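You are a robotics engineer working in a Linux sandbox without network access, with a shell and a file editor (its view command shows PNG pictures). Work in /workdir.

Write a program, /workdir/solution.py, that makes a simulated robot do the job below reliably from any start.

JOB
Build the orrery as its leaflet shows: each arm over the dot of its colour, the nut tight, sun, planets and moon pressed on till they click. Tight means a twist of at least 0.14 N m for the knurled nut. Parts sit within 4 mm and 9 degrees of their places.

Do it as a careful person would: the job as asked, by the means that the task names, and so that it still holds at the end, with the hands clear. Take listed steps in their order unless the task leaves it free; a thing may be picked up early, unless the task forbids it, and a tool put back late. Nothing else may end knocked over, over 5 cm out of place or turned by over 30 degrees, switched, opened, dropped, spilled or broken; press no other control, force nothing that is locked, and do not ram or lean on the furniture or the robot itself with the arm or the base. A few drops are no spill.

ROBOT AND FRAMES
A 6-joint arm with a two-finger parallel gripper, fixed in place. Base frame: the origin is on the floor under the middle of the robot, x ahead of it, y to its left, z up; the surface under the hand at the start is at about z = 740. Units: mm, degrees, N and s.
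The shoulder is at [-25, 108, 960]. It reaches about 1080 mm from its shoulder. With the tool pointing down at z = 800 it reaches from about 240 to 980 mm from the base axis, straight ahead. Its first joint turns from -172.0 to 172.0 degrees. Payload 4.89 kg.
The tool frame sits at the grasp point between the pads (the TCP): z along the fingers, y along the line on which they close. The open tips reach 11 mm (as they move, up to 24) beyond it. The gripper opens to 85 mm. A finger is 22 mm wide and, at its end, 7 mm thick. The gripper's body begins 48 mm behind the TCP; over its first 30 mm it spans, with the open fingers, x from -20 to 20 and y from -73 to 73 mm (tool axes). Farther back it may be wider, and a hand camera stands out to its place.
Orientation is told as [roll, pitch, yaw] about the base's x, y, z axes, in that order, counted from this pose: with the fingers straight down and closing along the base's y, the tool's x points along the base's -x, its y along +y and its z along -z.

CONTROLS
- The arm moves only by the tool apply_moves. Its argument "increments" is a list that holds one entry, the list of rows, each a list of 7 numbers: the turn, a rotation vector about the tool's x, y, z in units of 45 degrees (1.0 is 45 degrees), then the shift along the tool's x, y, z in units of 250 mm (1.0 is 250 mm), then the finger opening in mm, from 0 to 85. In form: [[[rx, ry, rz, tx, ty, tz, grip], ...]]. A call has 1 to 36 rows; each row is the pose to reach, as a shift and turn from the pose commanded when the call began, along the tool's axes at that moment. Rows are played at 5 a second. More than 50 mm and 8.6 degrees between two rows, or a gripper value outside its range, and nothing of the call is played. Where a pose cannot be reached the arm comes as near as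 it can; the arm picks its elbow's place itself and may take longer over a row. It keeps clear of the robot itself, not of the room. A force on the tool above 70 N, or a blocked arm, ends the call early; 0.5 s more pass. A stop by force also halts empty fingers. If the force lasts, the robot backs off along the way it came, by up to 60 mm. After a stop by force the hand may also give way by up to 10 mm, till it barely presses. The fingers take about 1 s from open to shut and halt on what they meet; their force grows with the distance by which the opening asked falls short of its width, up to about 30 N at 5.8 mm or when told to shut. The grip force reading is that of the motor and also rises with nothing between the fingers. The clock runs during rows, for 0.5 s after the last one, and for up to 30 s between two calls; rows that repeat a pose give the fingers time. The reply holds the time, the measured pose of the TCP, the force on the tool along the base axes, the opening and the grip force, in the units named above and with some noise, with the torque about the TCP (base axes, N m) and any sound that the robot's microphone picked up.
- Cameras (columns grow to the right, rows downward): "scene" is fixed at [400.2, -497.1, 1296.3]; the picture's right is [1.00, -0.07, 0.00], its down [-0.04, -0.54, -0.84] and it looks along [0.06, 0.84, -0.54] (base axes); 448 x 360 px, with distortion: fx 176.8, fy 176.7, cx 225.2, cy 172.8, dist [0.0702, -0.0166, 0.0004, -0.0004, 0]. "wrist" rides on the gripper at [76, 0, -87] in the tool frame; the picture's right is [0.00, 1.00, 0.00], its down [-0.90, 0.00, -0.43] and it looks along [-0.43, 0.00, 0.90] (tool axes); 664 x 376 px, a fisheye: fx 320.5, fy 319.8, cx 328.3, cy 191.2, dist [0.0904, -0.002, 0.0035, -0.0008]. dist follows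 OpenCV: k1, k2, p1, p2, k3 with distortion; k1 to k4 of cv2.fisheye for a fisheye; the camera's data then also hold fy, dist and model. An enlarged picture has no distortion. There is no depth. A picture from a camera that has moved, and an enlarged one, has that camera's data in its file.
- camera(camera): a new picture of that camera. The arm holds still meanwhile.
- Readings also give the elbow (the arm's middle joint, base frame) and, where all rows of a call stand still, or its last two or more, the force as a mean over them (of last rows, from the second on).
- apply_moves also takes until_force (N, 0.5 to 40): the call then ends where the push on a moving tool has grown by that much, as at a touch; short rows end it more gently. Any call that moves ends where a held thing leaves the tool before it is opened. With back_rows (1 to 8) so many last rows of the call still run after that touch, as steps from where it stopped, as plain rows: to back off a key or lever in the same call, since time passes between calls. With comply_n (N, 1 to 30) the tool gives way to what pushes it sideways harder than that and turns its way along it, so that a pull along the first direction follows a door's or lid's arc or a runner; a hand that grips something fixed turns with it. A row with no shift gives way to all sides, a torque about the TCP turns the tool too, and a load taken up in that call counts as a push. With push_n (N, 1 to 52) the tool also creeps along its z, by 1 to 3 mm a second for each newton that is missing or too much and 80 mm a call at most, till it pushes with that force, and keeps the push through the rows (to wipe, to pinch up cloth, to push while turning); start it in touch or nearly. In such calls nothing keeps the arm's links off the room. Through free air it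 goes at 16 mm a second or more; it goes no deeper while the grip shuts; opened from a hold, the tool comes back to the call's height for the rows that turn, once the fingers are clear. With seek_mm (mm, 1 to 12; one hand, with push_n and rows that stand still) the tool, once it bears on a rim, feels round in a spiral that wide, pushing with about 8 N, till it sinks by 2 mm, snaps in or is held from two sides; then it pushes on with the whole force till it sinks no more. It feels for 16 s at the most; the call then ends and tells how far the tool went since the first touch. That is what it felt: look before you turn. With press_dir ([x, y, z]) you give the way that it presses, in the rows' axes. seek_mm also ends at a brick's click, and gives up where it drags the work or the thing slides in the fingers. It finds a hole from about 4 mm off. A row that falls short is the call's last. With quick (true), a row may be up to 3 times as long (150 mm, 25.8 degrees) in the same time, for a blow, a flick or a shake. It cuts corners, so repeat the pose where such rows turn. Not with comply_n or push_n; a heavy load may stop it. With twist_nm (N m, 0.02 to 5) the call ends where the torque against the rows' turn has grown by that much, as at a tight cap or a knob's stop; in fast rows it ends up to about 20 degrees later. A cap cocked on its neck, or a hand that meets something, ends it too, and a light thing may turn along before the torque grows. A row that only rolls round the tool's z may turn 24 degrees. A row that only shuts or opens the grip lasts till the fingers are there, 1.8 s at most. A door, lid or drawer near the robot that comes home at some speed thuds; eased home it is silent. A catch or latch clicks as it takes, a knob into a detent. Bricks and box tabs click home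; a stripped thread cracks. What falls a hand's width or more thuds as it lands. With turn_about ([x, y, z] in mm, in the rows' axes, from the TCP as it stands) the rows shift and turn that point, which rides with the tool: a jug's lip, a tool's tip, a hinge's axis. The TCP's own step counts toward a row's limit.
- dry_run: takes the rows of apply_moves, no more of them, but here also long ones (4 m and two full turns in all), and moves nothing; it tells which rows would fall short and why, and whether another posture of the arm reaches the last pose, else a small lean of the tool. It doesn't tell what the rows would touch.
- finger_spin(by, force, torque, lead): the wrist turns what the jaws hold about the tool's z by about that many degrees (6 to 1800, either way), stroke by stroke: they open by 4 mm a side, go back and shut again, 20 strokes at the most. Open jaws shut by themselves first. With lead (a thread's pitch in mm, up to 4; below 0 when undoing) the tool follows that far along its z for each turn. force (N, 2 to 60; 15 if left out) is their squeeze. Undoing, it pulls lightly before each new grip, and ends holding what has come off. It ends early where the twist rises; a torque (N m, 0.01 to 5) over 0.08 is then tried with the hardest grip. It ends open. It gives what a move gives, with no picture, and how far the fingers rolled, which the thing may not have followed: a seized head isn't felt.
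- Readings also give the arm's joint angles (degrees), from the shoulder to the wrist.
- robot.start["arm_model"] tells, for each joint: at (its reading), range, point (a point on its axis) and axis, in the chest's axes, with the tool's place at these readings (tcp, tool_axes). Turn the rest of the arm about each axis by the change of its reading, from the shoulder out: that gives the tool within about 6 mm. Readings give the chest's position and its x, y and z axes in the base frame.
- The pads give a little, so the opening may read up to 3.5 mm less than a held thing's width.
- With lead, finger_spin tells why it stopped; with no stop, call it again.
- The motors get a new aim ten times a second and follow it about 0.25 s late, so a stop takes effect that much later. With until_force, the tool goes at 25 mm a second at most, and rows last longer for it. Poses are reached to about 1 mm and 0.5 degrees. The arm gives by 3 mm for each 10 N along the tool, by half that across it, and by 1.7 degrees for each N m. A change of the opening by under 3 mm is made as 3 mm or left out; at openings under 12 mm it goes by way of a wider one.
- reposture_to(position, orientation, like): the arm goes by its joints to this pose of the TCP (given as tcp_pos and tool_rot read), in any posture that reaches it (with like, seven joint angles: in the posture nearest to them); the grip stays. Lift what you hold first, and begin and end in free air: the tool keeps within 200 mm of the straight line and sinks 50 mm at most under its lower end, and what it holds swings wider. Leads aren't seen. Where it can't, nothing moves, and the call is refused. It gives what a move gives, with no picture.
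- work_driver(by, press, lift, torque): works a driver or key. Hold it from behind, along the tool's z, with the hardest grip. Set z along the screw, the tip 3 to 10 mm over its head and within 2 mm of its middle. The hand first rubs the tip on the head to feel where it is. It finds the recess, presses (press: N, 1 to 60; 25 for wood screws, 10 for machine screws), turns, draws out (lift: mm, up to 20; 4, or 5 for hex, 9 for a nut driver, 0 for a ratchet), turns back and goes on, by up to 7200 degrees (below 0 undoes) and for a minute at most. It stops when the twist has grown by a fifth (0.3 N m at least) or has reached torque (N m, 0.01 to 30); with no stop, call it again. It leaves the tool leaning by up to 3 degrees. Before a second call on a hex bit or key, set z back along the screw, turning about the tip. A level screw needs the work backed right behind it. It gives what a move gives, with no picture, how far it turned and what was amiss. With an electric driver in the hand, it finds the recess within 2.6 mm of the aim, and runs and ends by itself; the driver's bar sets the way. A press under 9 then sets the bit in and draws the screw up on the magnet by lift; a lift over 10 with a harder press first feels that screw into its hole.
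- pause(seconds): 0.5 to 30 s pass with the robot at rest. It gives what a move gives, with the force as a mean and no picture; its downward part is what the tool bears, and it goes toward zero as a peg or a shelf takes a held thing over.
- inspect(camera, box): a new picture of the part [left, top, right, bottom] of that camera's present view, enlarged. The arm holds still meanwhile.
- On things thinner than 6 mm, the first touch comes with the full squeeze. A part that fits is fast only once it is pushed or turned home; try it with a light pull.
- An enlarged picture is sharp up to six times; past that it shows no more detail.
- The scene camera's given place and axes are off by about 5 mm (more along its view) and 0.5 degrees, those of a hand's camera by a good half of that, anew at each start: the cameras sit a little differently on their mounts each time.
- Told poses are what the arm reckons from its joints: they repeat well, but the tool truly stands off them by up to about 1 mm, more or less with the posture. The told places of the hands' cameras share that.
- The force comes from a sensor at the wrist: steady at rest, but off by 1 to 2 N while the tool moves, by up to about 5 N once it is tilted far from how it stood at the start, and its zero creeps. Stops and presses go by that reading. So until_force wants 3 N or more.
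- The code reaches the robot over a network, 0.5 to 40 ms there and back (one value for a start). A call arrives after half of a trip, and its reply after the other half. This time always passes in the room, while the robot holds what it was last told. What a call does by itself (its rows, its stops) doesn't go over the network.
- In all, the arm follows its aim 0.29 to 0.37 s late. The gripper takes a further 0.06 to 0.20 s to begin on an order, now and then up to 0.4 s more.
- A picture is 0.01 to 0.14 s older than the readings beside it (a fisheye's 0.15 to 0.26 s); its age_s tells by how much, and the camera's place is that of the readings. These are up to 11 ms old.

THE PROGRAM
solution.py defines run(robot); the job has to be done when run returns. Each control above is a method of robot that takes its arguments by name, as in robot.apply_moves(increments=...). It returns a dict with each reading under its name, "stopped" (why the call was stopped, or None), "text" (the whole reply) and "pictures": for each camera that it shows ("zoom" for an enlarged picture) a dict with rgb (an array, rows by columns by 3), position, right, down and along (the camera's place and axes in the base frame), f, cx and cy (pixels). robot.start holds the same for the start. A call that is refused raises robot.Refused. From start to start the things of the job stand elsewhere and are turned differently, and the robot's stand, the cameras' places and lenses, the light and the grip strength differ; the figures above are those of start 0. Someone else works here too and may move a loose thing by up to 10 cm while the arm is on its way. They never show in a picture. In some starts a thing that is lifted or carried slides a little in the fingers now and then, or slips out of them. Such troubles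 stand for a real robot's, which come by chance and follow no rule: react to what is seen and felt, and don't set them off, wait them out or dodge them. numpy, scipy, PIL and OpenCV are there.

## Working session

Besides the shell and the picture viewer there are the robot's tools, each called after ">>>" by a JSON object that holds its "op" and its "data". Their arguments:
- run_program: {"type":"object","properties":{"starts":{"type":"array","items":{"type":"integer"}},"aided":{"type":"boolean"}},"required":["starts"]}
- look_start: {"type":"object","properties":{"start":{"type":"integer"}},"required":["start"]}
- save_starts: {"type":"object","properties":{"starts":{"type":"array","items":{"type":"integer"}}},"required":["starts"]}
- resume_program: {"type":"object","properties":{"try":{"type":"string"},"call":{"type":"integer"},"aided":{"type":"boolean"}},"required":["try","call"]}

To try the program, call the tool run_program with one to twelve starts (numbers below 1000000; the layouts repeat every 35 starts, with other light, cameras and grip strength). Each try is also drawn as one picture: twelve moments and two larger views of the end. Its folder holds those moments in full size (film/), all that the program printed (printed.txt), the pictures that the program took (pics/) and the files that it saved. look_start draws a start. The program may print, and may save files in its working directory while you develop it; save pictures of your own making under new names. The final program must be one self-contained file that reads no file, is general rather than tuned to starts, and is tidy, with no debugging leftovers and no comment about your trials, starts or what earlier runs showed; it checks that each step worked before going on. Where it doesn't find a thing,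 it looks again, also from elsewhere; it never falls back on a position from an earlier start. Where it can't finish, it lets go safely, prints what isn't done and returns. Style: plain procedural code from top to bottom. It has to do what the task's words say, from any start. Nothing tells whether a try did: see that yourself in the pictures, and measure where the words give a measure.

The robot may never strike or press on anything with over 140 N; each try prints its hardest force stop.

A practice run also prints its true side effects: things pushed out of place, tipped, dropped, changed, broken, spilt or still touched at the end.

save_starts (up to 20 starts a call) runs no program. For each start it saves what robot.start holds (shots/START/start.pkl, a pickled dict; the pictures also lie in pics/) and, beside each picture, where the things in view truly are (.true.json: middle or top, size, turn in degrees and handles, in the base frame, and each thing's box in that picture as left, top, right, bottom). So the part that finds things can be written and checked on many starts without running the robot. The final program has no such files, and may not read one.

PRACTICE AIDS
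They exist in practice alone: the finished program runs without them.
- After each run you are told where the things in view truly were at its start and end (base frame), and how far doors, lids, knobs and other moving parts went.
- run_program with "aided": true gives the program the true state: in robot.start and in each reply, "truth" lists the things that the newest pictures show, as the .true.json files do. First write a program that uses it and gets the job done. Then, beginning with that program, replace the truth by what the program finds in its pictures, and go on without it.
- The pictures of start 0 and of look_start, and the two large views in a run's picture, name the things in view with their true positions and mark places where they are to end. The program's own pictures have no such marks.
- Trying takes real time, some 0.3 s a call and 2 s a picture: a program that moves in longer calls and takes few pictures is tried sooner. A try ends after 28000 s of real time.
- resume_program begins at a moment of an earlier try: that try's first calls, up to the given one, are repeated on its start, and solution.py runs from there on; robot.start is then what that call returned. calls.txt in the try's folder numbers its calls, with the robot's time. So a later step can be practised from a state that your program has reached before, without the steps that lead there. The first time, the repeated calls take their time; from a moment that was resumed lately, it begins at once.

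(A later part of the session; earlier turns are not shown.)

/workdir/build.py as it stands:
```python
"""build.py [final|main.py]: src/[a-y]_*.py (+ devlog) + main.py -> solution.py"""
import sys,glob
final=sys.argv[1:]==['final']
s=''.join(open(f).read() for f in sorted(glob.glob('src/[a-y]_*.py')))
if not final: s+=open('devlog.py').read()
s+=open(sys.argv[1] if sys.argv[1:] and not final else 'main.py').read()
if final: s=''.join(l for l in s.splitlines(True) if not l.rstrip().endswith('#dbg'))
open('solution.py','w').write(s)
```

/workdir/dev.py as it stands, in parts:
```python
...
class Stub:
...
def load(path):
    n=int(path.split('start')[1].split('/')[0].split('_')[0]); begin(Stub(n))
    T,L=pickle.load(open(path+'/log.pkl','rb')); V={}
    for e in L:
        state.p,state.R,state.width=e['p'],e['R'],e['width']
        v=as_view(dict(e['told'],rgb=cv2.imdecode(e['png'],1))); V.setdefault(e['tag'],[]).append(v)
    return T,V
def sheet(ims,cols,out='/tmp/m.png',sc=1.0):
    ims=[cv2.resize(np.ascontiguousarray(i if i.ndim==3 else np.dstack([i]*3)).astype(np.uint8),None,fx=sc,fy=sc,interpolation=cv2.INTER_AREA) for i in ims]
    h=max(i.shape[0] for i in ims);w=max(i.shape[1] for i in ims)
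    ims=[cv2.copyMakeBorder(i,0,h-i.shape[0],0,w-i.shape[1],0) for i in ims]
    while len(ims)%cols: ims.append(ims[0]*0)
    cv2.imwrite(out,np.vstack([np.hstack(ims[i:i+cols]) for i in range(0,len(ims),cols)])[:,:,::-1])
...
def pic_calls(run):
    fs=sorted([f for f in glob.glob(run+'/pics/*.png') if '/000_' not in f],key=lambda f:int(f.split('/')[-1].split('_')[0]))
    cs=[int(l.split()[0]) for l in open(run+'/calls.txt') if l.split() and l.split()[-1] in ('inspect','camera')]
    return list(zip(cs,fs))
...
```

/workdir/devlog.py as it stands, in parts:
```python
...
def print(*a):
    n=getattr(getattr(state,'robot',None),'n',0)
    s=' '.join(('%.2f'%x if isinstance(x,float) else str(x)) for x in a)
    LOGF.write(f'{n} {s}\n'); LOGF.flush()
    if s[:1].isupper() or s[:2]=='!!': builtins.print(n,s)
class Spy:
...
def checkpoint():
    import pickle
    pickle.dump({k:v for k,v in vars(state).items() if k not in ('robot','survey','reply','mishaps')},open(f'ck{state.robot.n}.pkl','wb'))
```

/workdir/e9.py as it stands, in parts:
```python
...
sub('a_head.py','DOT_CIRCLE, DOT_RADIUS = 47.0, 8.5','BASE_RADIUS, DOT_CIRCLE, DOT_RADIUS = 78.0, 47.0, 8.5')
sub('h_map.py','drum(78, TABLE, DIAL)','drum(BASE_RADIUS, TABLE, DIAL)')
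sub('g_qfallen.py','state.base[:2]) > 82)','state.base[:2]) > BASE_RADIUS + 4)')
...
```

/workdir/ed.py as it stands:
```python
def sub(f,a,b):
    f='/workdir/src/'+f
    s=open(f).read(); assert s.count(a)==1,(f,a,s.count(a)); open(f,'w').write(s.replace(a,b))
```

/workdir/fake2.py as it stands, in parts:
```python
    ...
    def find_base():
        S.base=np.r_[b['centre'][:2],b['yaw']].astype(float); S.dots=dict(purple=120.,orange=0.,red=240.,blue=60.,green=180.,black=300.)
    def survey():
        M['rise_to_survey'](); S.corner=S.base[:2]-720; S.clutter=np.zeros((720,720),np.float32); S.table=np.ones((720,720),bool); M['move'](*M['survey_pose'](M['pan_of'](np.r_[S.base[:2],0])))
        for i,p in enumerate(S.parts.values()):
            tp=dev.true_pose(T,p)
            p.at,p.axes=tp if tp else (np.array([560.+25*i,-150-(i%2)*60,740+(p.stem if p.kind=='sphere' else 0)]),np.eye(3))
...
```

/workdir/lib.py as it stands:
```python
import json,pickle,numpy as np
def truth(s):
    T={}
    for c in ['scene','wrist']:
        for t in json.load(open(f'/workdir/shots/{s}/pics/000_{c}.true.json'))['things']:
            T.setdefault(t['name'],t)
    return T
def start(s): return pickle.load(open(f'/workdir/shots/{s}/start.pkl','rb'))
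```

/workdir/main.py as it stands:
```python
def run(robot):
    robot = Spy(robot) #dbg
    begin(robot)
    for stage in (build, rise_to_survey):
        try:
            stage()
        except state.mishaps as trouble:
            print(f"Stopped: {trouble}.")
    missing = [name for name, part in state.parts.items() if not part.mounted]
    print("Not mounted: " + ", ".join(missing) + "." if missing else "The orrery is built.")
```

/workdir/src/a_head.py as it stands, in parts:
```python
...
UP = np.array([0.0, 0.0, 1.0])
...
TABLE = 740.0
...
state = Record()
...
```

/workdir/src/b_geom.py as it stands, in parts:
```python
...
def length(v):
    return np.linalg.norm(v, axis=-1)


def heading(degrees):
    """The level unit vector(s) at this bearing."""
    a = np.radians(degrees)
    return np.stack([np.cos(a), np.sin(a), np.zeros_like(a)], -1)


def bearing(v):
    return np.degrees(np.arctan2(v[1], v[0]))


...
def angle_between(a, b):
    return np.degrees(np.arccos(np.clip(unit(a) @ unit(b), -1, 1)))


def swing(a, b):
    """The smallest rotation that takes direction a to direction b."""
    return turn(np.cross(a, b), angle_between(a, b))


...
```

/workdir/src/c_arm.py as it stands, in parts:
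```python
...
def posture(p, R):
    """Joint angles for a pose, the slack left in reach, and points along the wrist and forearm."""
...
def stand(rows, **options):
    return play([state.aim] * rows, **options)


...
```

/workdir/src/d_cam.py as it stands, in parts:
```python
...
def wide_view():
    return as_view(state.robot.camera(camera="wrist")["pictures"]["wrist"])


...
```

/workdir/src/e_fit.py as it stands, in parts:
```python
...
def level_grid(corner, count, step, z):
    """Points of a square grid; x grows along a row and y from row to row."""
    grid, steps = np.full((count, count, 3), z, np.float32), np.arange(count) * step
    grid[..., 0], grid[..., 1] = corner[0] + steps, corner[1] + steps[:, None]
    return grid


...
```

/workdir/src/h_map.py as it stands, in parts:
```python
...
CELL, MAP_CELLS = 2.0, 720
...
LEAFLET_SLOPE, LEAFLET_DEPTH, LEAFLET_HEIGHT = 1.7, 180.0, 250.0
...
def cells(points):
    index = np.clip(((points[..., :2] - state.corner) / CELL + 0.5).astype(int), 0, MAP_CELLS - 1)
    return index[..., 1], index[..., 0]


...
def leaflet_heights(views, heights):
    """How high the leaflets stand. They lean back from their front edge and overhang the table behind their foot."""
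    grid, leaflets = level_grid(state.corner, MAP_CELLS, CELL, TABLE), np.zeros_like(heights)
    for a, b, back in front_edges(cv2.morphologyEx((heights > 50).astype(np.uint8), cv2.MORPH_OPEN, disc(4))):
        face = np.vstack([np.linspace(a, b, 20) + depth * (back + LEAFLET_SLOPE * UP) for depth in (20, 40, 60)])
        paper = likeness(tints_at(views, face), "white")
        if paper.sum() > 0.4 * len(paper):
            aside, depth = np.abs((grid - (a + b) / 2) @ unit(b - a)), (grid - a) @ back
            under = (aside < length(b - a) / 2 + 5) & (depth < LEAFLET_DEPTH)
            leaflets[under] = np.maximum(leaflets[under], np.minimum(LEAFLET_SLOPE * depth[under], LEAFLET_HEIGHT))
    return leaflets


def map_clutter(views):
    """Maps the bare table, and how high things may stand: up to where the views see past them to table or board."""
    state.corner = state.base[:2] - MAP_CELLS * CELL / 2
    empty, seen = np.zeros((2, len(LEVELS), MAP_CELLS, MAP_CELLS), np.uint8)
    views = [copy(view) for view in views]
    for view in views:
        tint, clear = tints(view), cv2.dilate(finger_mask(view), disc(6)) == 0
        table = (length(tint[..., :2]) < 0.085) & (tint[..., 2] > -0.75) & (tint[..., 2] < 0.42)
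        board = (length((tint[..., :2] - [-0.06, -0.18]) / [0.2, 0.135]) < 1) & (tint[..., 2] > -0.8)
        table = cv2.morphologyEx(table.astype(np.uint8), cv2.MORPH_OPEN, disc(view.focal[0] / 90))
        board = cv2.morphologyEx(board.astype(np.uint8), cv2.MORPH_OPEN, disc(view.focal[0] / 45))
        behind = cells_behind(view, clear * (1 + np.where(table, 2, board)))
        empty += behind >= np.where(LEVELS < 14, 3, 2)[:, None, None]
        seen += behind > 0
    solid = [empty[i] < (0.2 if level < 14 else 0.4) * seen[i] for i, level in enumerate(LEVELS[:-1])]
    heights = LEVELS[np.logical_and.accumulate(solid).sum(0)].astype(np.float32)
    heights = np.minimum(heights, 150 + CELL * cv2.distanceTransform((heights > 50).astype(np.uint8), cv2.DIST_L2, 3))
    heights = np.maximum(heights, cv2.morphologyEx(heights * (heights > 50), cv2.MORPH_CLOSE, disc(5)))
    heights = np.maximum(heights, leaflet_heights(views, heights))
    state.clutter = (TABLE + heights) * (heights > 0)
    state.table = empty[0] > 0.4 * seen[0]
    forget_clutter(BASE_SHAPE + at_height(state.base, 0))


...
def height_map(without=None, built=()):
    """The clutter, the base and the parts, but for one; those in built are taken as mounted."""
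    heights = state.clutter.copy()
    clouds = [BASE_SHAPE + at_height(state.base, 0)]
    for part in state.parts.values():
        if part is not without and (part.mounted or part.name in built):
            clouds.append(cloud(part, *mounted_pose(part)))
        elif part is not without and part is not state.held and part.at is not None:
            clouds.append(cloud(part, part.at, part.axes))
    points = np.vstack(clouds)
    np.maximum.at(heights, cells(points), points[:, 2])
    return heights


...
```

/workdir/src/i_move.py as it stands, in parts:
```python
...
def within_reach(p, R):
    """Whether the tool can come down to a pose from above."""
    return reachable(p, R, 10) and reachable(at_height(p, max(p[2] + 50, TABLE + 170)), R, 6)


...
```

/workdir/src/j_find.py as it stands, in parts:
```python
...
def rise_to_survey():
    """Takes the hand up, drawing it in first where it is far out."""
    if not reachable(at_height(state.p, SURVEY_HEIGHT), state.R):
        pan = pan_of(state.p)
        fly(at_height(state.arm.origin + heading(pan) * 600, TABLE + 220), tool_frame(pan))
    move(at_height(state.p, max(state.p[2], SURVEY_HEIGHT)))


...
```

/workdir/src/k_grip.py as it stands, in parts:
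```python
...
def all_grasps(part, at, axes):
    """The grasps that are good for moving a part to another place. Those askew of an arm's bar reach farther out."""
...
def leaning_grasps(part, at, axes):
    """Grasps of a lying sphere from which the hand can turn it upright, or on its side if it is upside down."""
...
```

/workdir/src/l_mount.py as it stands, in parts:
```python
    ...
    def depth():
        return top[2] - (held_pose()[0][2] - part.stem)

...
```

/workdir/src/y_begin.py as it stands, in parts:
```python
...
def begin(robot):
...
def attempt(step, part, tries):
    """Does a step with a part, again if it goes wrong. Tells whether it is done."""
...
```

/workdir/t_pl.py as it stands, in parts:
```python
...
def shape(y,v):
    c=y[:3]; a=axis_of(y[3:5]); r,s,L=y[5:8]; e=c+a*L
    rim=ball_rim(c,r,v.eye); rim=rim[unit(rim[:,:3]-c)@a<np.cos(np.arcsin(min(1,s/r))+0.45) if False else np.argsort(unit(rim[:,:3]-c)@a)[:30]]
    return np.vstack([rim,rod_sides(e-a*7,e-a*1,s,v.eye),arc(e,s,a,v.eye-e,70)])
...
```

>>> {"op": "run_program", "data": {"starts": [211,213,215,219,223,225,227,231]}}

```text
start 211: the program ran to its end; ended at 1832 s after 697 calls; force stops 0; side effects: none; picture: runs/060_start211/film.png
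truly, at the start (base frame, mm): orrery base middle [757.0, 311.0, 812.0], turned -45.0 degrees; gear wheel middle [731.0, 75.0, 745.0], turned 78.0 degrees; purple arm middle [737.0, 497.0, 786.0], turned 56.0 degrees; orange arm middle [507.0, 530.0, 780.0], turned 24.0 degrees; red arm middle [606.0, 640.0, 774.0], turned -64.0 degrees; blue arm middle [502.0, 405.0, 768.0], turned 37.0 degrees; green arm middle [823.0, 442.0, 762.0], turned 117.0 degrees; black arm middle [568.0, 199.0, 756.0], turned 61.0 degrees; purple planet middle [1045.0, 119.0, 755.0], turned 61.0 degrees; orange planet middle [891.0, 283.0, 753.0], turned 16.0 degrees; blue planet middle [658.0, 262.0, 749.0], turned -39.0 degrees; white moon middle [755.0, 152.0, 746.0], turned -94.0 degrees; green planet middle [815.0, 167.0, 748.0], turned 48.0 degrees; black planet middle [992.0, 121.0, 746.0], turned -166.0 degrees; knurled nut middle [676.0, 189.0, 746.0], turned 147.0 degrees; yellow sun middle [696.0, 117.0, 756.0], turned -108.0 degrees
truly, at the end (base frame, mm): orrery base middle [756.0, 311.0, 812.0], turned -45.0 degrees; gear wheel middle [756.0, 311.0, 785.0], turned -44.0 degrees; purple arm middle [775.0, 379.0, 835.0], turned 75.0 degrees; orange arm middle [799.0, 268.0, 841.0], turned -45.0 degrees; red arm middle [709.0, 299.0, 849.0], turned -166.0 degrees; blue arm middle [810.0, 324.0, 852.0], turned 14.0 degrees; green arm middle [733.0, 334.0, 861.0], turned 136.0 degrees; black arm middle [750.0, 287.0, 866.0], turned -105.0 degrees; purple planet middle [794.0, 449.0, 888.0], turned 18.0 degrees; orange planet middle [844.0, 224.0, 890.0], turned 71.0 degrees; red planet middle [659.0, 286.0, 889.0], turned -27.0 degrees; blue planet middle [840.0, 331.0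, 886.0], turned 14.0 degrees; white moon middle [870.0, 339.0, 881.0], turned 86.0 degrees; green planet middle [708.0, 358.0, 889.0], turned -107.0 degrees; black planet middle [742.0, 261.0, 886.0], turned 118.0 degrees; knurled nut middle [756.0, 311.0, 869.0], turned 104.0 degrees
Orange planet: the orange planet did not click.
The orrery is built.

start 213: the program ran to its end; ended at 1954 s after 801 calls; force stops 0; side effects: none; picture: runs/060_start213/film.png
truly, at the start (base frame, mm): orrery base middle [637.0, 283.0, 812.0], turned -45.0 degrees; gear wheel middle [686.0, -115.0, 745.0], turned -147.0 degrees; purple arm middle [524.0, 403.0, 786.0], turned 72.0 degrees; orange arm middle [442.0, 460.0, 780.0], turned -149.0 degrees; red arm middle [429.0, 570.0, 774.0], turned 45.0 degrees; blue arm middle [443.0, 236.0, 768.0], turned -32.0 degrees; green arm middle [724.0, 456.0, 762.0], turned -140.0 degrees; black arm middle [789.0, 335.0, 756.0], turned 97.0 degrees; purple planet middle [581.0, 155.0, 755.0], turned -75.0 degrees; orange planet middle [637.0, -91.0, 752.0], turned -58.0 degrees; white moon middle [831.0, 255.0, 746.0], turned -103.0 degrees; black planet middle [720.0, 366.0, 746.0], turned 3.0 degrees; knurled nut middle [586.0, 513.0, 746.0], turned -38.0 degrees; yellow sun middle [707.0, 229.0, 758.0], turned 177.0 degrees; green candle middle [226.0, 438.0, 795.0], turned -45.0 degrees; green candle middle [269.0, 481.0, 795.0], turned -45.0 degrees
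truly, at the end (base frame, mm): orrery base middle [637.0, 283.0, 812.0], turned -46.0 degrees; gear wheel middle [636.0, 283.0, 785.0], turned 16.0 degrees; purple arm middle [658.0, 351.0, 835.0], turned 73.0 degrees; orange arm middle [679.0, 240.0, 841.0], turned -46.0 degrees; red arm middle [589.0, 270.0, 850.0], turned -165.0 degrees; blue arm middle [691.0, 296.0, 853.0], turned 13.0 degrees; green arm middle [614.0, 307.0, 861.0], turned 134.0 degrees; black arm middle [629.0, 260.0, 866.0], turned -107.0 degrees; purple planet middle [680.0, 420.0, 888.0], turned -156.0 degrees; orange planet middle [724.0, 195.0, 890.0], turned -141.0 degrees; red planet middle [540.0, 257.0, 889.0], turned -62.0 degrees; blue planet middle [720.0, 303.0, 887.0], turned 13.0 degrees; white moon middle [1080.0, 147.0, 746.0], turned -142.0 degrees; green planet middle [590.0, 332.0, 889.0], turned 116.0 degrees; black planet middle [621.0, 234.0, 886.0], turned -96.0 degrees; knurled nut middle [637.0, 283.0, 869.0], turned -26.0 degrees
Moon: the moon is no longer in the fingers.
Moon: the moon is not to be seen.
Moon: there is no way to take the moon for mounting.
Moon: there is no way to take the moon for mounting.
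Moon: there is no way to take the moon for mounting.
Moon: there is no way to take the moon for mounting.
Moon: there is no way to take the moon for mounting.
Moon: there is no way to take the moon for mounting.
Moon: there is no way to take the moon for mounting.
Moon: there is no way to take the moon for mounting.
Moon: there is no way to take the moon for mounting.
Moon: there is no way to take the moon for mounting.
Not mounted: moon.

start 215: the program ran to its end; ended at 2415 s after 875 calls; force stops 0; side effects: none; picture: runs/060_start215/film.png
truly, at the start (base frame, mm): orrery base middle [656.0, 392.0, 812.0], turned -48.0 degrees; gear wheel middle [632.0, 93.0, 745.0], turned 168.0 degrees; purple arm middle [546.0, 262.0, 786.0], turned -85.0 degrees; orange arm middle [436.0, 385.0, 780.0], turned 128.0 degrees; red arm middle [417.0, 554.0, 774.0], turned 73.0 degrees; blue arm middle [528.0, 534.0, 768.0], turned 36.0 degrees; green arm middle [613.0, 666.0, 762.0], turned -76.0 degrees; black arm middle [708.0, 570.0, 756.0], turned 131.0 degrees; purple planet middle [713.0, 203.0, 755.0], turned 121.0 degrees; orange planet middle [1002.0, 225.0, 753.0], turned 154.0 degrees; red planet middle [797.0, 317.0, 747.0], turned -134.0 degrees; blue planet middle [981.0, 291.0, 749.0], turned 76.0 degrees; black planet middle [801.0, 381.0, 746.0], turned 70.0 degrees; knurled nut middle [879.0, 398.0, 746.0], turned 76.0 degrees; yellow sun middle [748.0, 481.0, 756.0], turned 176.0 degrees
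truly, at the end (base frame, mm): orrery base middle [655.0, 392.0, 812.0], turned -48.0 degrees; gear wheel middle [655.0, 393.0, 785.0], turned 133.0 degrees; purple arm middle [677.0, 459.0, 835.0], turned 72.0 degrees; orange arm middle [696.0, 347.0, 841.0], turned -49.0 degrees; red arm middle [607.0, 382.0, 849.0], turned -168.0 degrees; blue arm middle [710.0, 403.0, 852.0], turned 11.0 degrees; green arm middle [634.0, 417.0, 860.0], turned 132.0 degrees; black arm middle [647.0, 369.0, 866.0], turned -109.0 degrees; purple planet middle [700.0, 528.0, 888.0], turned -25.0 degrees; orange planet middle [738.0, 301.0, 891.0], turned -156.0 degrees; red planet middle [557.0, 371.0, 889.0], turned -89.0 degrees; blue planet middle [740.0, 409.0, 886.0], turned 91.0 degrees; white moon middle [771.0, 415.0, 881.0], turned -163.0 degrees; green planet middle [610.0, 443.0, 889.0], turned -148.0 degrees; black planet middle [638.0, 343.0, 886.0], turned -10.0 degrees; knurled nut middle [655.0, 392.0, 869.0], turned -110.0 degrees
Orange planet: it is hemmed in, so others go first.
Red planet: the fingers did not close on the red planet.
Moon: it is hemmed in, so others go first.
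Green planet: it is hemmed in, so others go first.
Red arm: the red arm is no longer in the fingers.
Red arm: something stands where the part was to be set down.
Red arm: the hand met something on its way down.
Orange planet: the orange planet did not click.
Purple planet: the purple planet is no longer in the fingers.
The orrery is built.

start 219: the program ran to its end; ended at 1813 s after 692 calls; force stops 0; side effects: none; picture: runs/060_start219/film.png
truly, at the start (base frame, mm): orrery base middle [536.0, 495.0, 812.0], turned -152.0 degrees; gear wheel middle [282.0, 407.0, 745.0], turned -24.0 degrees; purple arm middle [337.0, 569.0, 786.0], turned 44.0 degrees; orange arm middle [424.0, 765.0, 780.0], turned 23.0 degrees; red arm middle [217.0, 624.0, 774.0], turned 27.0 degrees; blue arm middle [318.0, 622.0, 768.0], turned 46.0 degrees; green arm middle [501.0, 695.0, 762.0], turned -97.0 degrees; black arm middle [395.0, 551.0, 756.0], turned 31.0 degrees; purple planet middle [547.0, 255.0, 755.0], turned -62.0 degrees; orange planet middle [748.0, 479.0, 753.0], turned -43.0 degrees; red planet middle [411.0, 439.0, 747.0], turned -153.0 degrees; blue planet middle [569.0, 354.0, 749.0], turned 39.0 degrees; white moon middle [729.0, 412.0, 758.0], turned 130.0 degrees; black planet middle [802.0, 254.0, 746.0], turned 130.0 degrees; knurled nut middle [735.0, 502.0, 746.0], turned 92.0 degrees; yellow sun middle [643.0, 590.0, 756.0], turned 76.0 degrees
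truly, at the end (base frame, mm): orrery base middle [536.0, 495.0, 812.0], turned -152.0 degrees; gear wheel middle [536.0, 495.0, 785.0], turned 85.0 degrees; purple arm middle [595.0, 456.0, 835.0], turned -33.0 degrees; orange arm middle [483.0, 466.0, 841.0], turned -152.0 degrees; red arm middle [537.0, 544.0, 850.0], turned 88.0 degrees; blue arm middle [532.0, 440.0, 852.0], turned -93.0 degrees; green arm middle [565.0, 510.0, 860.0], turned 27.0 degrees; black arm middle [516.0, 510.0, 866.0], turned 144.0 degrees; purple planet middle [655.0, 416.0, 888.0], turned 37.0 degrees; orange planet middle [428.0, 435.0, 891.0], turned 48.0 degrees; red planet middle [539.0, 595.0, 890.0], turned 174.0 degrees; blue planet middle [530.0, 410.0, 886.0], turned 39.0 degrees; white moon middle [528.0, 378.0, 881.0], turned -121.0 degrees; green planet middle [597.0, 525.0, 889.0], turned 35.0 degrees; black planet middle [493.0, 525.0, 886.0], turned -136.0 degrees; knurled nut middle [536.0, 495.0, 869.0], turned 124.0 degrees
Orange planet: it is hemmed in, so others go first.
Moon: it is hemmed in, so others go first.
Green planet: it is hemmed in, so others go first.
Gear: the hand met something on its way down.
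The orrery is built.

start 223: the program ran to its end; ended at 1766 s after 682 calls; force stops 0; side effects: none; picture: runs/060_start223/film.png
truly, at the start (base frame, mm): orrery base middle [698.0, 267.0, 812.0], turned -49.0 degrees; gear wheel middle [759.0, 151.0, 745.0], turned -33.0 degrees; purple arm middle [580.0, 386.0, 786.0], turned 39.0 degrees; orange arm middle [485.0, 481.0, 780.0], turned 73.0 degrees; red arm middle [464.0, 174.0, 774.0], turned 147.0 degrees; blue arm middle [558.0, 439.0, 768.0], turned 48.0 degrees; green arm middle [523.0, 256.0, 762.0], turned -134.0 degrees; black arm middle [636.0, 96.0, 756.0], turned -88.0 degrees; purple planet middle [760.0, 115.0, 758.0], turned 153.0 degrees; orange planet middle [978.0, 62.0, 753.0], turned 171.0 degrees; red planet middle [1086.0, 93.0, 747.0], turned -142.0 degrees; blue planet middle [790.0, 402.0, 749.0], turned -86.0 degrees; white moon middle [855.0, 232.0, 746.0], turned -136.0 degrees; green planet middle [803.0, 29.0, 748.0], turned 36.0 degrees; black planet middle [880.0, 384.0, 746.0], turned -8.0 degrees; knurled nut middle [1054.0, 103.0, 746.0], turned -62.0 degrees
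truly, at the end (base frame, mm): orrery base middle [698.0, 267.0, 812.0], turned -49.0 degrees; gear wheel middle [698.0, 267.0, 785.0], turned 10.0 degrees; purple arm middle [724.0, 332.0, 835.0], turned 69.0 degrees; orange arm middle [738.0, 221.0, 841.0], turned -50.0 degrees; red arm middle [650.0, 257.0, 850.0], turned -169.0 degrees; blue arm middle [753.0, 276.0, 852.0], turned 9.0 degrees; green arm middle [678.0, 292.0, 861.0], turned 130.0 degrees; black arm middle [689.0, 244.0, 866.0], turned -112.0 degrees; purple planet middle [750.0, 400.0, 888.0], turned -55.0 degrees; orange planet middle [780.0, 173.0, 890.0], turned 110.0 degrees; red planet middle [600.0, 247.0, 890.0], turned 42.0 degrees; blue planet middle [783.0, 280.0, 886.0], turned -28.0 degrees; white moon middle [814.0, 285.0, 881.0], turned -169.0 degrees; green planet middle [655.0, 319.0, 889.0], turned -5.0 degrees; black planet middle [679.0, 219.0, 886.0], turned -7.0 degrees; knurled nut middle [698.0, 267.0, 869.0], turned -90.0 degrees
Orange planet: it is hemmed in, so others go first.
The orrery is built.

start 225: the program ran to its end; ended at 2083 s after 785 calls; force stops 0; side effects: none; picture: runs/060_start225/film.png
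truly, at the start (base frame, mm): orrery base middle [764.0, 231.0, 812.0], turned -47.0 degrees; gear wheel middle [643.0, -107.0, 745.0], turned -142.0 degrees; purple arm middle [601.0, 285.0, 786.0], turned 51.0 degrees; orange arm middle [524.0, 429.0, 780.0], turned 35.0 degrees; red arm middle [504.0, 207.0, 774.0], turned -57.0 degrees; blue arm middle [537.0, 339.0, 768.0], turned 30.0 degrees; green arm middle [676.0, 425.0, 762.0], turned 149.0 degrees; black arm middle [572.0, 75.0, 756.0], turned 129.0 degrees; purple planet middle [799.0, 86.0, 755.0], turned -67.0 degrees; orange planet middle [962.0, 177.0, 753.0], turned 26.0 degrees; red planet middle [920.0, 254.0, 747.0], turned 156.0 degrees; blue planet middle [766.0, 20.0, 749.0], turned -62.0 degrees; green planet middle [881.0, 144.0, 748.0], turned -92.0 degrees; knurled nut middle [683.0, 146.0, 746.0], turned -105.0 degrees; yellow sun middle [813.0, -68.0, 756.0], turned 82.0 degrees; green candle middle [339.0, 410.0, 795.0], turned -45.0 degrees
truly, at the end (base frame, mm): orrery base middle [763.0, 231.0, 812.0], turned -47.0 degrees; gear wheel middle [763.0, 230.0, 785.0], turned 16.0 degrees; purple arm middle [786.0, 297.0, 835.0], turned 72.0 degrees; orange arm middle [805.0, 186.0, 841.0], turned -47.0 degrees; red arm middle [716.0, 219.0, 850.0], turned -167.0 degrees; blue arm middle [818.0, 241.0, 852.0], turned 11.0 degrees; green arm middle [742.0, 255.0, 860.0], turned 131.0 degrees; black arm middle [755.0, 207.0, 866.0], turned -111.0 degrees; purple planet middle [810.0, 366.0, 888.0], turned -26.0 degrees; orange planet middle [848.0, 140.0, 891.0], turned -76.0 degrees; red planet middle [666.0, 208.0, 890.0], turned 13.0 degrees; blue planet middle [848.0, 246.0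, 886.0], turned -38.0 degrees; white moon middle [879.0, 252.0, 881.0], turned 81.0 degrees; green planet middle [719.0, 282.0, 889.0], turned 104.0 degrees; black planet middle [745.0, 182.0, 886.0], turned 43.0 degrees; knurled nut middle [763.0, 231.0, 869.0], turned -149.0 degrees
Orange planet: it is hemmed in, so others go first.
Black planet: it is hemmed in, so others go first.
Blue arm: the blue arm is no longer in the fingers.
Green planet: the fingers did not close on the green planet.
Blue planet: the blue planet did not slide down its pin.
The orrery is built.

start 227: the program ran to its end; ended at 1751 s after 675 calls; force stops 0; side effects: none; picture: runs/060_start227/film.png
truly, at the start (base frame, mm): orrery base middle [782.0, 202.0, 812.0], turned -51.0 degrees; gear wheel middle [769.0, 20.0, 745.0], turned 159.0 degrees; purple arm middle [734.0, 374.0, 786.0], turned 44.0 degrees; orange arm middle [633.0, 376.0, 780.0], turned 55.0 degrees; red arm middle [558.0, 428.0, 774.0], turned 62.0 degrees; blue arm middle [613.0, 143.0, 768.0], turned 144.0 degrees; green arm middle [851.0, 399.0, 762.0], turned 38.0 degrees; black arm middle [620.0, 251.0, 756.0], turned -161.0 degrees; purple planet middle [1060.0, 178.0, 755.0], turned -15.0 degrees; orange planet middle [905.0, 140.0, 753.0], turned -43.0 degrees; yellow sun middle [841.0, -10.0, 756.0], turned -13.0 degrees; green candle middle [368.0, 368.0, 795.0], turned -45.0 degrees; green candle middle [325.0, 325.0, 795.0], turned -45.0 degrees; green candle middle [410.0, 410.0, 795.0], turned -45.0 degrees; sconce middle [317.0, 419.0, 759.0], turned -45.0 degrees; sconce middle [267.0, 369.0, 759.0], turned -45.0 degrees
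truly, at the end (base frame, mm): orrery base middle [782.0, 202.0, 812.0], turned -51.0 degrees; gear wheel middle [782.0, 202.0, 785.0], turned 69.0 degrees; purple arm middle [809.0, 267.0, 835.0], turned 68.0 degrees; orange arm middle [820.0, 155.0, 841.0], turned -51.0 degrees; red arm middle [734.0, 193.0, 850.0], turned -171.0 degrees; blue arm middle [837.0, 210.0, 852.0], turned 8.0 degrees; green arm middle [761.0, 227.0, 861.0], turned 129.0 degrees; black arm middle [773.0, 179.0, 866.0], turned -110.0 degrees; purple planet middle [838.0, 334.0, 888.0], turned 64.0 degrees; orange planet middle [861.0, 106.0, 890.0], turned -69.0 degrees; red planet middle [683.0, 184.0, 890.0], turned 54.0 degrees; blue planet middle [867.0, 214.0, 886.0], turned 77.0 degrees; white moon middle [898.0, 218.0, 881.0], turned 148.0 degrees; green planet middle [739.0, 255.0, 889.0], turned -129.0 degrees; black planet middle [764.0, 153.0, 886.0], turned 11.0 degrees; knurled nut middle [782.0, 202.0, 869.0], turned 129.0 degrees
The orrery is built.

start 231: the program ran to its end; ended at 1760 s after 666 calls; force stops 0; side effects: none; picture: runs/060_start231/film.png
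truly, at the start (base frame, mm): orrery base middle [721.0, 205.0, 812.0], turned -45.0 degrees; gear wheel middle [813.0, 292.0, 745.0], turned -136.0 degrees; purple arm middle [582.0, 315.0, 786.0], turned 38.0 degrees; orange arm middle [492.0, 202.0, 780.0], turned -65.0 degrees; red arm middle [505.0, 484.0, 774.0], turned 83.0 degrees; blue arm middle [620.0, 501.0, 768.0], turned -49.0 degrees; green arm middle [720.0, 365.0, 762.0], turned -44.0 degrees; black arm middle [643.0, 293.0, 756.0], turned -139.0 degrees; purple planet middle [645.0, 41.0, 755.0], turned -36.0 degrees; orange planet middle [827.0, -65.0, 753.0], turned -75.0 degrees; red planet middle [835.0, 342.0, 749.0], turned 157.0 degrees; blue planet middle [1003.0, 134.0, 761.0], turned -139.0 degrees; white moon middle [861.0, 135.0, 746.0], turned -136.0 degrees; green planet middle [746.0, 35.0, 748.0], turned -158.0 degrees; black planet middle [956.0, 142.0, 758.0], turned 14.0 degrees; knurled nut middle [747.0, -25.0, 746.0], turned 53.0 degrees
truly, at the end (base frame, mm): orrery base middle [721.0, 205.0, 812.0], turned -45.0 degrees; gear wheel middle [721.0, 205.0, 785.0], turned -166.0 degrees; purple arm middle [743.0, 272.0, 835.0], turned 72.0 degrees; orange arm middle [764.0, 162.0, 841.0], turned -45.0 degrees; red arm middle [674.0, 192.0, 850.0], turned -165.0 degrees; blue arm middle [775.0, 218.0, 852.0], turned 14.0 degrees; green arm middle [698.0, 228.0, 861.0], turned 135.0 degrees; black arm middle [715.0, 181.0, 866.0], turned -105.0 degrees; purple planet middle [766.0, 341.0, 888.0], turned 23.0 degrees; orange planet middle [810.0, 118.0, 890.0], turned 65.0 degrees; red planet middle [625.0, 177.0, 889.0], turned -73.0 degrees; blue planet middle [804.0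, 225.0, 886.0], turned -98.0 degrees; white moon middle [835.0, 233.0, 881.0], turned -99.0 degrees; green planet middle [673.0, 253.0, 889.0], turned 159.0 degrees; black planet middle [707.0, 155.0, 886.0], turned 13.0 degrees; knurled nut middle [721.0, 205.0, 869.0], turned 74.0 degrees
Red planet: it is hemmed in, so others go first.
Blue planet: it is hemmed in, so others go first.
Black planet: it is hemmed in, so others go first.
Red planet: the hand met something on its way down.
Green arm: the green arm is no longer in the fingers.
The orrery is built.
```

```bash
cd /workdir; cmp solution.py final_060.py && echo same; python3 ends.py 060; cp /tmp/m.png /tmp/ends.png; python3 - <<'E'
from dev import *
run='runs/060_start213'; ims=[]
pc=pic_calls(run)
L=[l.split() for l in open(run+'/calls.txt') if l.split() and l.split()[0].isdigit()]
s=''.join({'apply_moves':'m','inspect':'I','camera':'C'}.get(l[-1],'x') for l in L)
for i in range(100,400,50): print(i+1,s[i:i+50])
print(s[-200:])
W=[(c,f) for c,f in pc if 'wrist' in f]; print([c for c,f in W])
E
sed -n '/^def read_arm_model/,/^def take_readings/p' src/c_arm.py; grep -n BLOCKED src/*.py | head -3
```

```text
same
101 mmmmImmmmImImImImmmmmmmmmmmImImmmmmmImmmmImImImImm
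151 mmmmImmmmImImImImmmmmmmmmImImmmmmmmmmmImImmmmmmImm
201 mmImImImImmmmmmmmmmImImmmmmmImmmmImImImImImImImImI
251 mmImmImImmCImCImCImCImCImCImCImCImCImCImmImImImmIm
301 mImImImmImImImmImImmCImCImCImCImCImCImCImCImCImCIm
351 mImImImImImImmImImmmmmmmmmmImImImImImImImmImmImImI
mImImmmmmmImImImmmmmmmmmmmmmImmImmmmImImImmImmImImImmImImImmmmmImImImmmmmmmmmmmmmImImmmmmImImImmmmmmmmmmmmmmmImImmmmmImImImmmmmmmmmmmmmmImImmmmmImImImmmmmmmmmmmmmmmmmmmmmImImmmmmImImImmmmmmmmmmmmmmmmm
[3, 16, 19, 22, 25, 28, 31, 34, 37, 40, 43, 261, 264, 267, 270, 273, 276, 279, 282, 285, 288, 321, 324, 327, 330, 333, 336, 339, 342, 345, 348]
def read_arm_model(start):
    """Link lengths and joint ranges of the arm."""
    model = start["arm_model"]
    point = np.array(model["point"]) + start["chest position"]
    side = np.array(model["axis"][1])
    down = np.array(model["tool_axes"])[:, 2]
    wrist = point[6] + down * ((point[5] - point[6]) @ down)

    def flat(v):
        return length(v - side * (v @ side))

    return Record(origin=point[0], upper=flat(point[3] - point[1]), fore=flat(point[4] - point[3]),
                  knuckle=flat(wrist - point[4]), offset=(wrist - point[0]) @ side,
                  inset=(wrist - point[4]) @ side,
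                  hand=length(np.array(model["tcp"]) + start["chest position"] - wrist),
                  ranges=np.array(model["range"])[[0, 1, 3, 4, 5, 6]])


def posture(p, R):
    """Joint angles for a pose, the slack left in reach, and points along the wrist and forearm."""
    arm, z = state.arm, R[:, 2]
    wrist = p - arm.hand * z
    v = wrist - arm.origin
    pan = bearing(v) - np.degrees(np.arcsin(min(1.0, arm.offset / max(length(v[:2]), 1e-6))))
    out, side = heading(pan), heading(pan + 90)
    ahead = unit(np.cross(z, side))
    knuckle = wrist - arm.knuckle * ahead
    far, high = (knuckle - arm.origin) @ out, knuckle[2] - arm.origin[2]
    span = np.hypot(far, high)
    bend = np.arccos(np.clip((span ** 2 - arm.upper ** 2 - arm.fore ** 2) / (2 * arm.upper * arm.fore), -1, 1))
    lift = np.arctan2(far, high) - np.arctan2(arm.fore * np.sin(bend), arm.upper + arm.fore * np.cos(bend))
    pitch = np.degrees(lift + bend - np.arctan2(ahead @ out, ahead[2])) + 90
    roll = np.degrees(np.arctan2(np.cross(ahead, -R[:, 0]) @ z, -R[:, 0] @ ahead))
    joints = np.array([pan, np.degrees(lift), np.degrees(bend), pitch, angle_between(z, side), roll])
    elbow = arm.origin + arm.upper * (np.sin(lift) * out + np.cos(lift) * UP) + (arm.offset - arm.inset) * side
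    return Record(joints=joints, slack=arm.upper + arm.fore - span,
                  chain=np.array([wrist, knuckle, knuckle - arm.inset * side, elbow]))


def pan_of(point):
    return bearing(point - state.arm.origin)


def reachable(p, R, slack=6.0):
    """Whether the arm takes a pose with this much to spare, both in reach and before it meets itself or its stand."""
    pose = posture(p, R)
    pan, lift, bend, pitch, side, _ = pose.joints
    low, high = state.arm.ranges.T
    margin = np.array([3, 3, 3, 3, 3, 2.5])
    room_to_fold = min(157.5 - bend, 250 - pitch, lift - np.interp(pan, [20, 30], [-30, -18]))
    clear_of_stand = length((p - state.arm.origin)[:2]) > np.interp(pan_of(p), [45, 75], [300, 375])
    return bool(min(pose.slack, 1.5 * room_to_fold) > slack and clear_of_stand and 18 < side < 162
                and np.all(pose.joints > low + margin) and np.all(pose.joints < high - margin))


def between(p0, R0, p1, R1, share):
    """A pose on the straight way between two poses, on which the last joint turns evenly."""
    p = p0 + (p1 - p0) * share
    R = turn(np.cross(R0[:, 2], R1[:, 2]), angle_between(R0[:, 2], R1[:, 2]) * share) @ R0
    roll = posture(p0, R0).joints[5] * (1 - share) + posture(p1, R1).joints[5] * share
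    return p, turn(R[:, 2], roll - posture(p, R).joints[5]) @ R


def take_readings(reply, asked=None):
src/l_mount.py:3:BLOCKED = 90.0      # A grasp that costs more would run into something.
src/l_mount.py:60:        if cost_of(easy) + 2.5 < cost_of(grasp) and cost_of(easy) < BLOCKED and moves < 3:
src/l_mount.py:63:        elif cost_of(grasp) > BLOCKED:
```

View /tmp/ends.png

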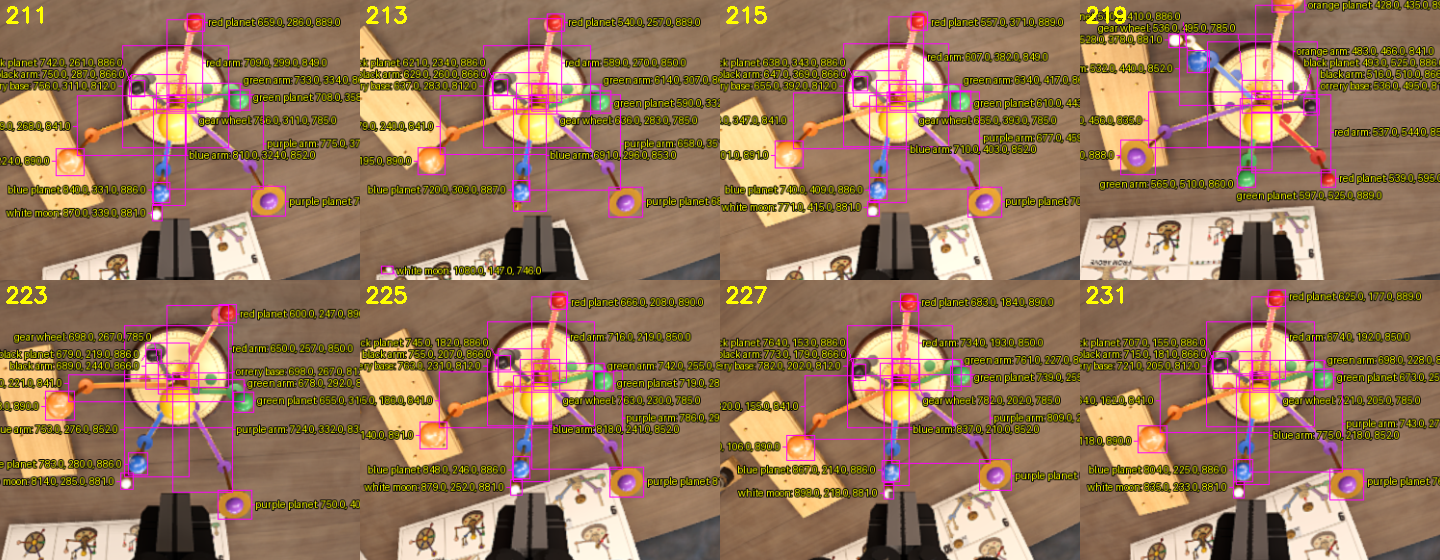

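```bash
cd /workdir && python3 - <<'E'
from dev import *
run='runs/060_start213'; ims=[]
for c,f in pic_calls(run):
    if c in (207,220,222,229,234,236,238,252,370,380,382,384,397,399,637):
        im=cv2.resize(cv2.imread(f)[:,:,::-1],(300,300)).copy(); cv2.putText(im,str(c),(5,22),0,0.7,(0,255,255),2); ims.append(im)
        d=json.load(open(f[:-4]+'.json')); e=np.array(d['position']);a=np.array(d['along']); print(c,(e+a*(746-e[2])/a[2]).round())
sheet(ims,5)
E
```

```text
207 [722. 366. 746.]
220 [697. 522. 746.]
222 [698. 525. 746.]
229 [701. 519. 746.]
234 [701. 519. 746.]
236 [702. 530. 746.]
238 [826. 239. 746.]
380 [827. 272. 746.]
382 [704. 526. 746.]
384 [693. 532. 746.]
```

View /tmp/m.png

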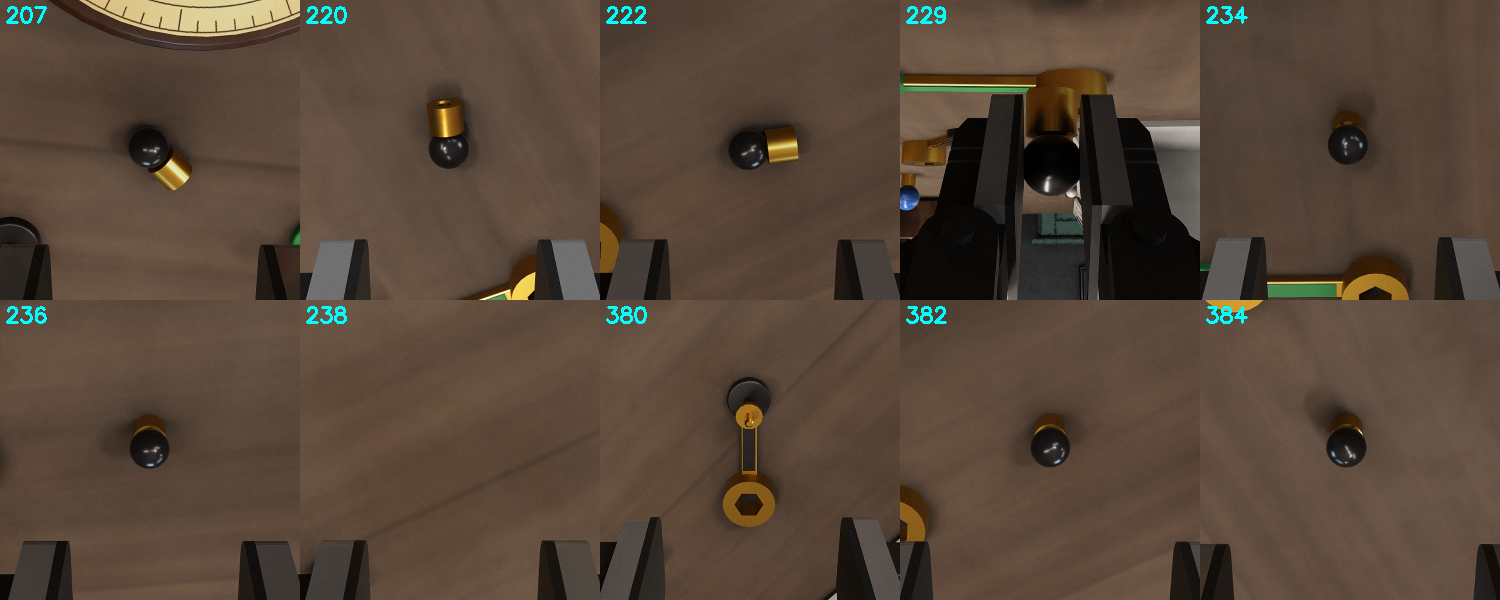

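```bash
cd /workdir && python3 - <<'E'
from dev import *
run='runs/060_start213'; ims=[]; k=0
for c,f in pic_calls(run):
    d=json.load(open(f[:-4]+'.json')); e=np.array(d['position']);a=np.array(d['along']); g=(e+a*(746-e[2])/a[2])
    near=length(g[:2]-[1080,147])<40 and 'zoom' in f
    k+=near
    if near: print(c,end=' ')
    if (near and k<=3) or c in (168,267):
        im=cv2.imread(f)[:,:,::-1]; im=cv2.resize(im,(400*im.shape[1]//im.shape[0],400)).copy()[:,:400].copy(); cv2.putText(im,str(c),(5,22),0,0.7,(0,255,255),2); ims.append(im)
sheet(ims,5,sc=0.8)
begin(Stub(213)); part=state.parts['moon']; at=np.array([1077,151,746.]); axes=swing(UP,heading(128)+UP*0.03)
G=all_grasps(part,at,axes)+leaning_grasps(part,at,axes)
print(state.arm.origin, length((at-state.arm.origin)[:2]))
print([(round(bearing(g.R[:,2])),round(angle_between(g.R[:,2],-UP)),round(posture(g.p,g.R).slack)) for g in G if within_reach(g.p,g.R)])
E
sed -n '166,180p' runs/060_start213/calls.txt | awk '{printf "%s:%s ",$1,$2}'
```

```text
292 294 352 354 356 358 390 393 396 398 400 403 630 633 638 640 642 645 648 650 652 655 [ 59.9  -0.1 960. ] 1028.2624275932676
[(-22, 45, 22), (23, 45, 41), (38, 45, 26), (-22, 42, 18), (-7, 42, 34), (8, 42, 40), (23, 42, 36), (38, 42, 21)]
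166:388.4 167:396.3 168:401.6 169:403.2 170:404.8 171:407.0 172:408.2 173:409.7 174:412.4 175:413.7 176:413.7 177:420.4 178:420.4 179:423.9 180:431.0 
```

View /tmp/m.png

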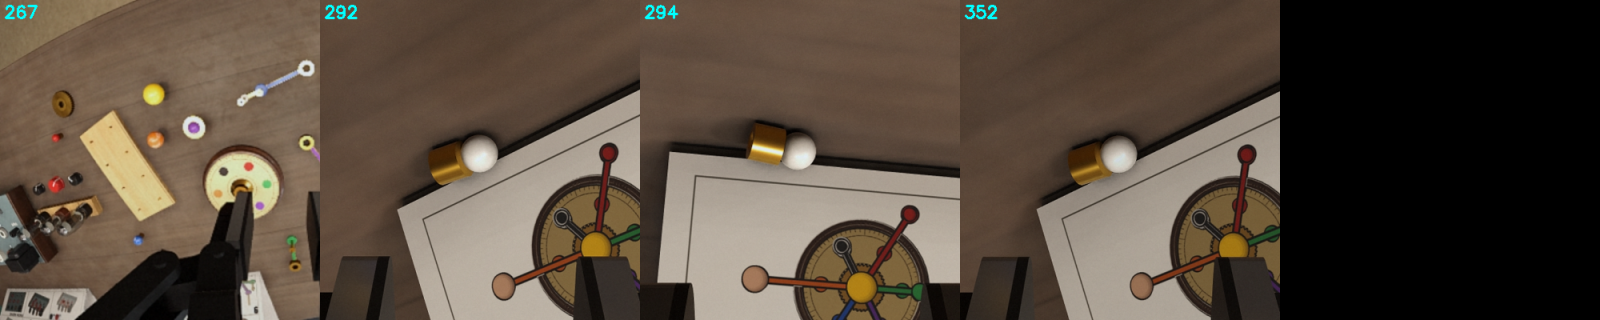

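```bash
cd /workdir && cat > /tmp/e.py <<'E'
from ed import sub
sub('h_map.py','''    """How high the leaflets stand. They lean back from their front edge and overhang the table behind their foot."""
    grid, leaflets = level_grid(state.corner, MAP_CELLS, CELL, TABLE), np.zeros_like(heights)
''','''    """How high the leaflets stand at least and at most. They lean back and overhang the table behind their foot."""
    grid = level_grid(state.corner, MAP_CELLS, CELL, TABLE)
    least, most = np.zeros_like(heights), np.full_like(heights, np.inf)
''')
sub('h_map.py','''            under = (aside < length(b - a) / 2 + 5) & (depth < LEAFLET_DEPTH)
            leaflets[under] = np.maximum(leaflets[under], np.minimum(LEAFLET_SLOPE * depth[under], LEAFLET_HEIGHT))
    return leaflets
''','''            under = (aside < length(b - a) / 2 + 5) & (depth > -26) & (depth < LEAFLET_DEPTH)
            least[under] = np.maximum(least[under], np.minimum(LEAFLET_SLOPE * depth[under], LEAFLET_HEIGHT))
            most[under] = np.maximum(4 + 1.3 * LEAFLET_SLOPE * depth[under], 14)
    return least, most
''')
sub('h_map.py','''    heights = np.maximum(heights, leaflet_heights(views, heights))
    state.clutter = (TABLE + heights) * (heights > 0)
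''','''    least, most = leaflet_heights(views, heights)
    heights = np.maximum(heights, least)
    state.clutter, state.slopes = (TABLE + heights) * (heights > 0), TABLE + most
''')
sub('h_map.py','''    """The clutter, the base and the parts, but for one; those in built are taken as mounted."""
    heights = state.clutter.copy()
''','''    """The clutter, the base and the parts, but for one; those in built are taken as mounted.

    A leaflet counts as a wall, unless that one part lies at its foot.
    """
    heights = state.clutter.copy()
    if without and without.at is not None and state.slopes[cells(without.at)] < np.inf:
        heights = np.minimum(heights, state.slopes)
''')
E
PYTHONPATH=. python3 /tmp/e.py; grep -n 'clutter' fake2.py | head -5; cat > m_foot.py <<'E'
_take = take
def take(part, grasp):
    checkpoint()
    try: _take(part, grasp)
    except Trouble:
        print('STOP', state.p, state.reply['stopped'], state.reply['ft_force']); wide_view()
        raise
def run(robot):
    begin(Spy(robot))
    find_base(); survey(); checkpoint()
    print('done', attempt(make_ready, state.parts['moon'], 3))
    rise_to_survey()
E
python3 build.py m_foot.py
```

```text
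11:        M['rise_to_survey'](); S.corner=S.base[:2]-720; S.clutter=np.zeros((720,720),np.float32); S.table=np.ones((720,720),bool); M['move'](*M['survey_pose'](M['pan_of'](np.r_[S.base[:2],0])))
```

>>> {"op": "resume_program", "data": {"try": "060_start213", "call": 238}}

```text
start 213: the program crashed; ended at 582 s after 0 calls; force stops 0; side effects: none; picture: runs/061_start213/film.png
truly, at the start (base frame, mm): orrery base middle [637.0, 283.0, 812.0], turned -45.0 degrees; gear wheel middle [686.0, -115.0, 745.0], turned -147.0 degrees; purple arm middle [524.0, 403.0, 786.0], turned 72.0 degrees; orange arm middle [442.0, 460.0, 780.0], turned -149.0 degrees; red arm middle [429.0, 570.0, 774.0], turned 45.0 degrees; blue arm middle [443.0, 236.0, 768.0], turned -32.0 degrees; green arm middle [724.0, 456.0, 762.0], turned -140.0 degrees; black arm middle [789.0, 335.0, 756.0], turned 97.0 degrees; purple planet middle [581.0, 155.0, 755.0], turned -75.0 degrees; orange planet middle [637.0, -91.0, 752.0], turned -58.0 degrees; white moon middle [831.0, 255.0, 746.0], turned -103.0 degrees; black planet middle [720.0, 366.0, 746.0], turned 3.0 degrees; knurled nut middle [586.0, 513.0, 746.0], turned -38.0 degrees; yellow sun middle [707.0, 229.0, 758.0], turned 177.0 degrees; green candle middle [226.0, 438.0, 795.0], turned -45.0 degrees; green candle middle [269.0, 481.0, 795.0], turned -45.0 degrees
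truly, at the end (base frame, mm): orrery base middle [637.0, 283.0, 812.0], turned -45.0 degrees; gear wheel middle [686.0, -115.0, 745.0], turned -147.0 degrees; purple arm middle [524.0, 403.0, 786.0], turned 72.0 degrees; orange arm middle [442.0, 460.0, 780.0], turned -149.0 degrees; red arm middle [429.0, 570.0, 774.0], turned 45.0 degrees; blue arm middle [443.0, 236.0, 768.0], turned -32.0 degrees; green arm middle [724.0, 456.0, 762.0], turned -140.0 degrees; black arm middle [789.0, 335.0, 756.0], turned 97.0 degrees; purple planet middle [581.0, 155.0, 755.0], turned -75.0 degrees; orange planet middle [636.0, 103.0, 759.0], turned -30.0 degrees; red planet middle [756.0, -102.0, 753.0], turned -179.0 degrees; blue planet middle [876.0, 150.0, 755.0], turned 127.0 degrees; green planet middle [888.0, 211.0, 754.0], turned 37.0 degrees; black planet middle [697.0, 524.0, 752.0], turned 43.0 degrees; knurled nut middle [586.0, 513.0, 746.0], turned -38.0 degrees; yellow sun middle [563.0, 67.0, 762.0], turned -87.0 degrees
Traceback (most recent call last):
  File "solution.py", line 2325, in run
    begin(Spy(robot))
    ~~~~~^^^^^^^^^^^^
  File "solution.py", line 2224, in begin
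    state.arm, state.lens = read_arm_model(robot.start), read_camera(robot.start)
                                                         ~~~~~~~~~~~^^^^^^^^^^^^^
  File "solution.py", line 283, in read_camera
    view = as_view(start["pictures"]["wrist"])
                   ~~~~~~~~~~~~~~~~~^^^^^^^^^
KeyError: 'wrist'
```

```bash
cd /workdir && cp final_060.py solution.py; d=$(ls -d runs/061*); echo $d; grep -v 'survey [^m]' $d/log.txt | head -60
```

```text
runs/061_start213
```

```bash
cd /workdir && python3 - <<'E'
s=open('m_foot.py').read()
s=s.replace("    begin(Spy(robot))\n","    robot.start['pictures'].update(robot.camera(camera='wrist')['pictures'])\n    begin(Spy(robot))\n")
open('m_foot.py','w').write(s)
s=open('fake2.py').read()
s=s.replace("S.table=np.ones((720,720),bool);","S.table=np.ones((720,720),bool); S.slopes=np.full((720,720),np.inf,np.float32);")
open('fake2.py','w').write(s)
E
python3 build.py m_foot.py
```

```text
(no output)
```

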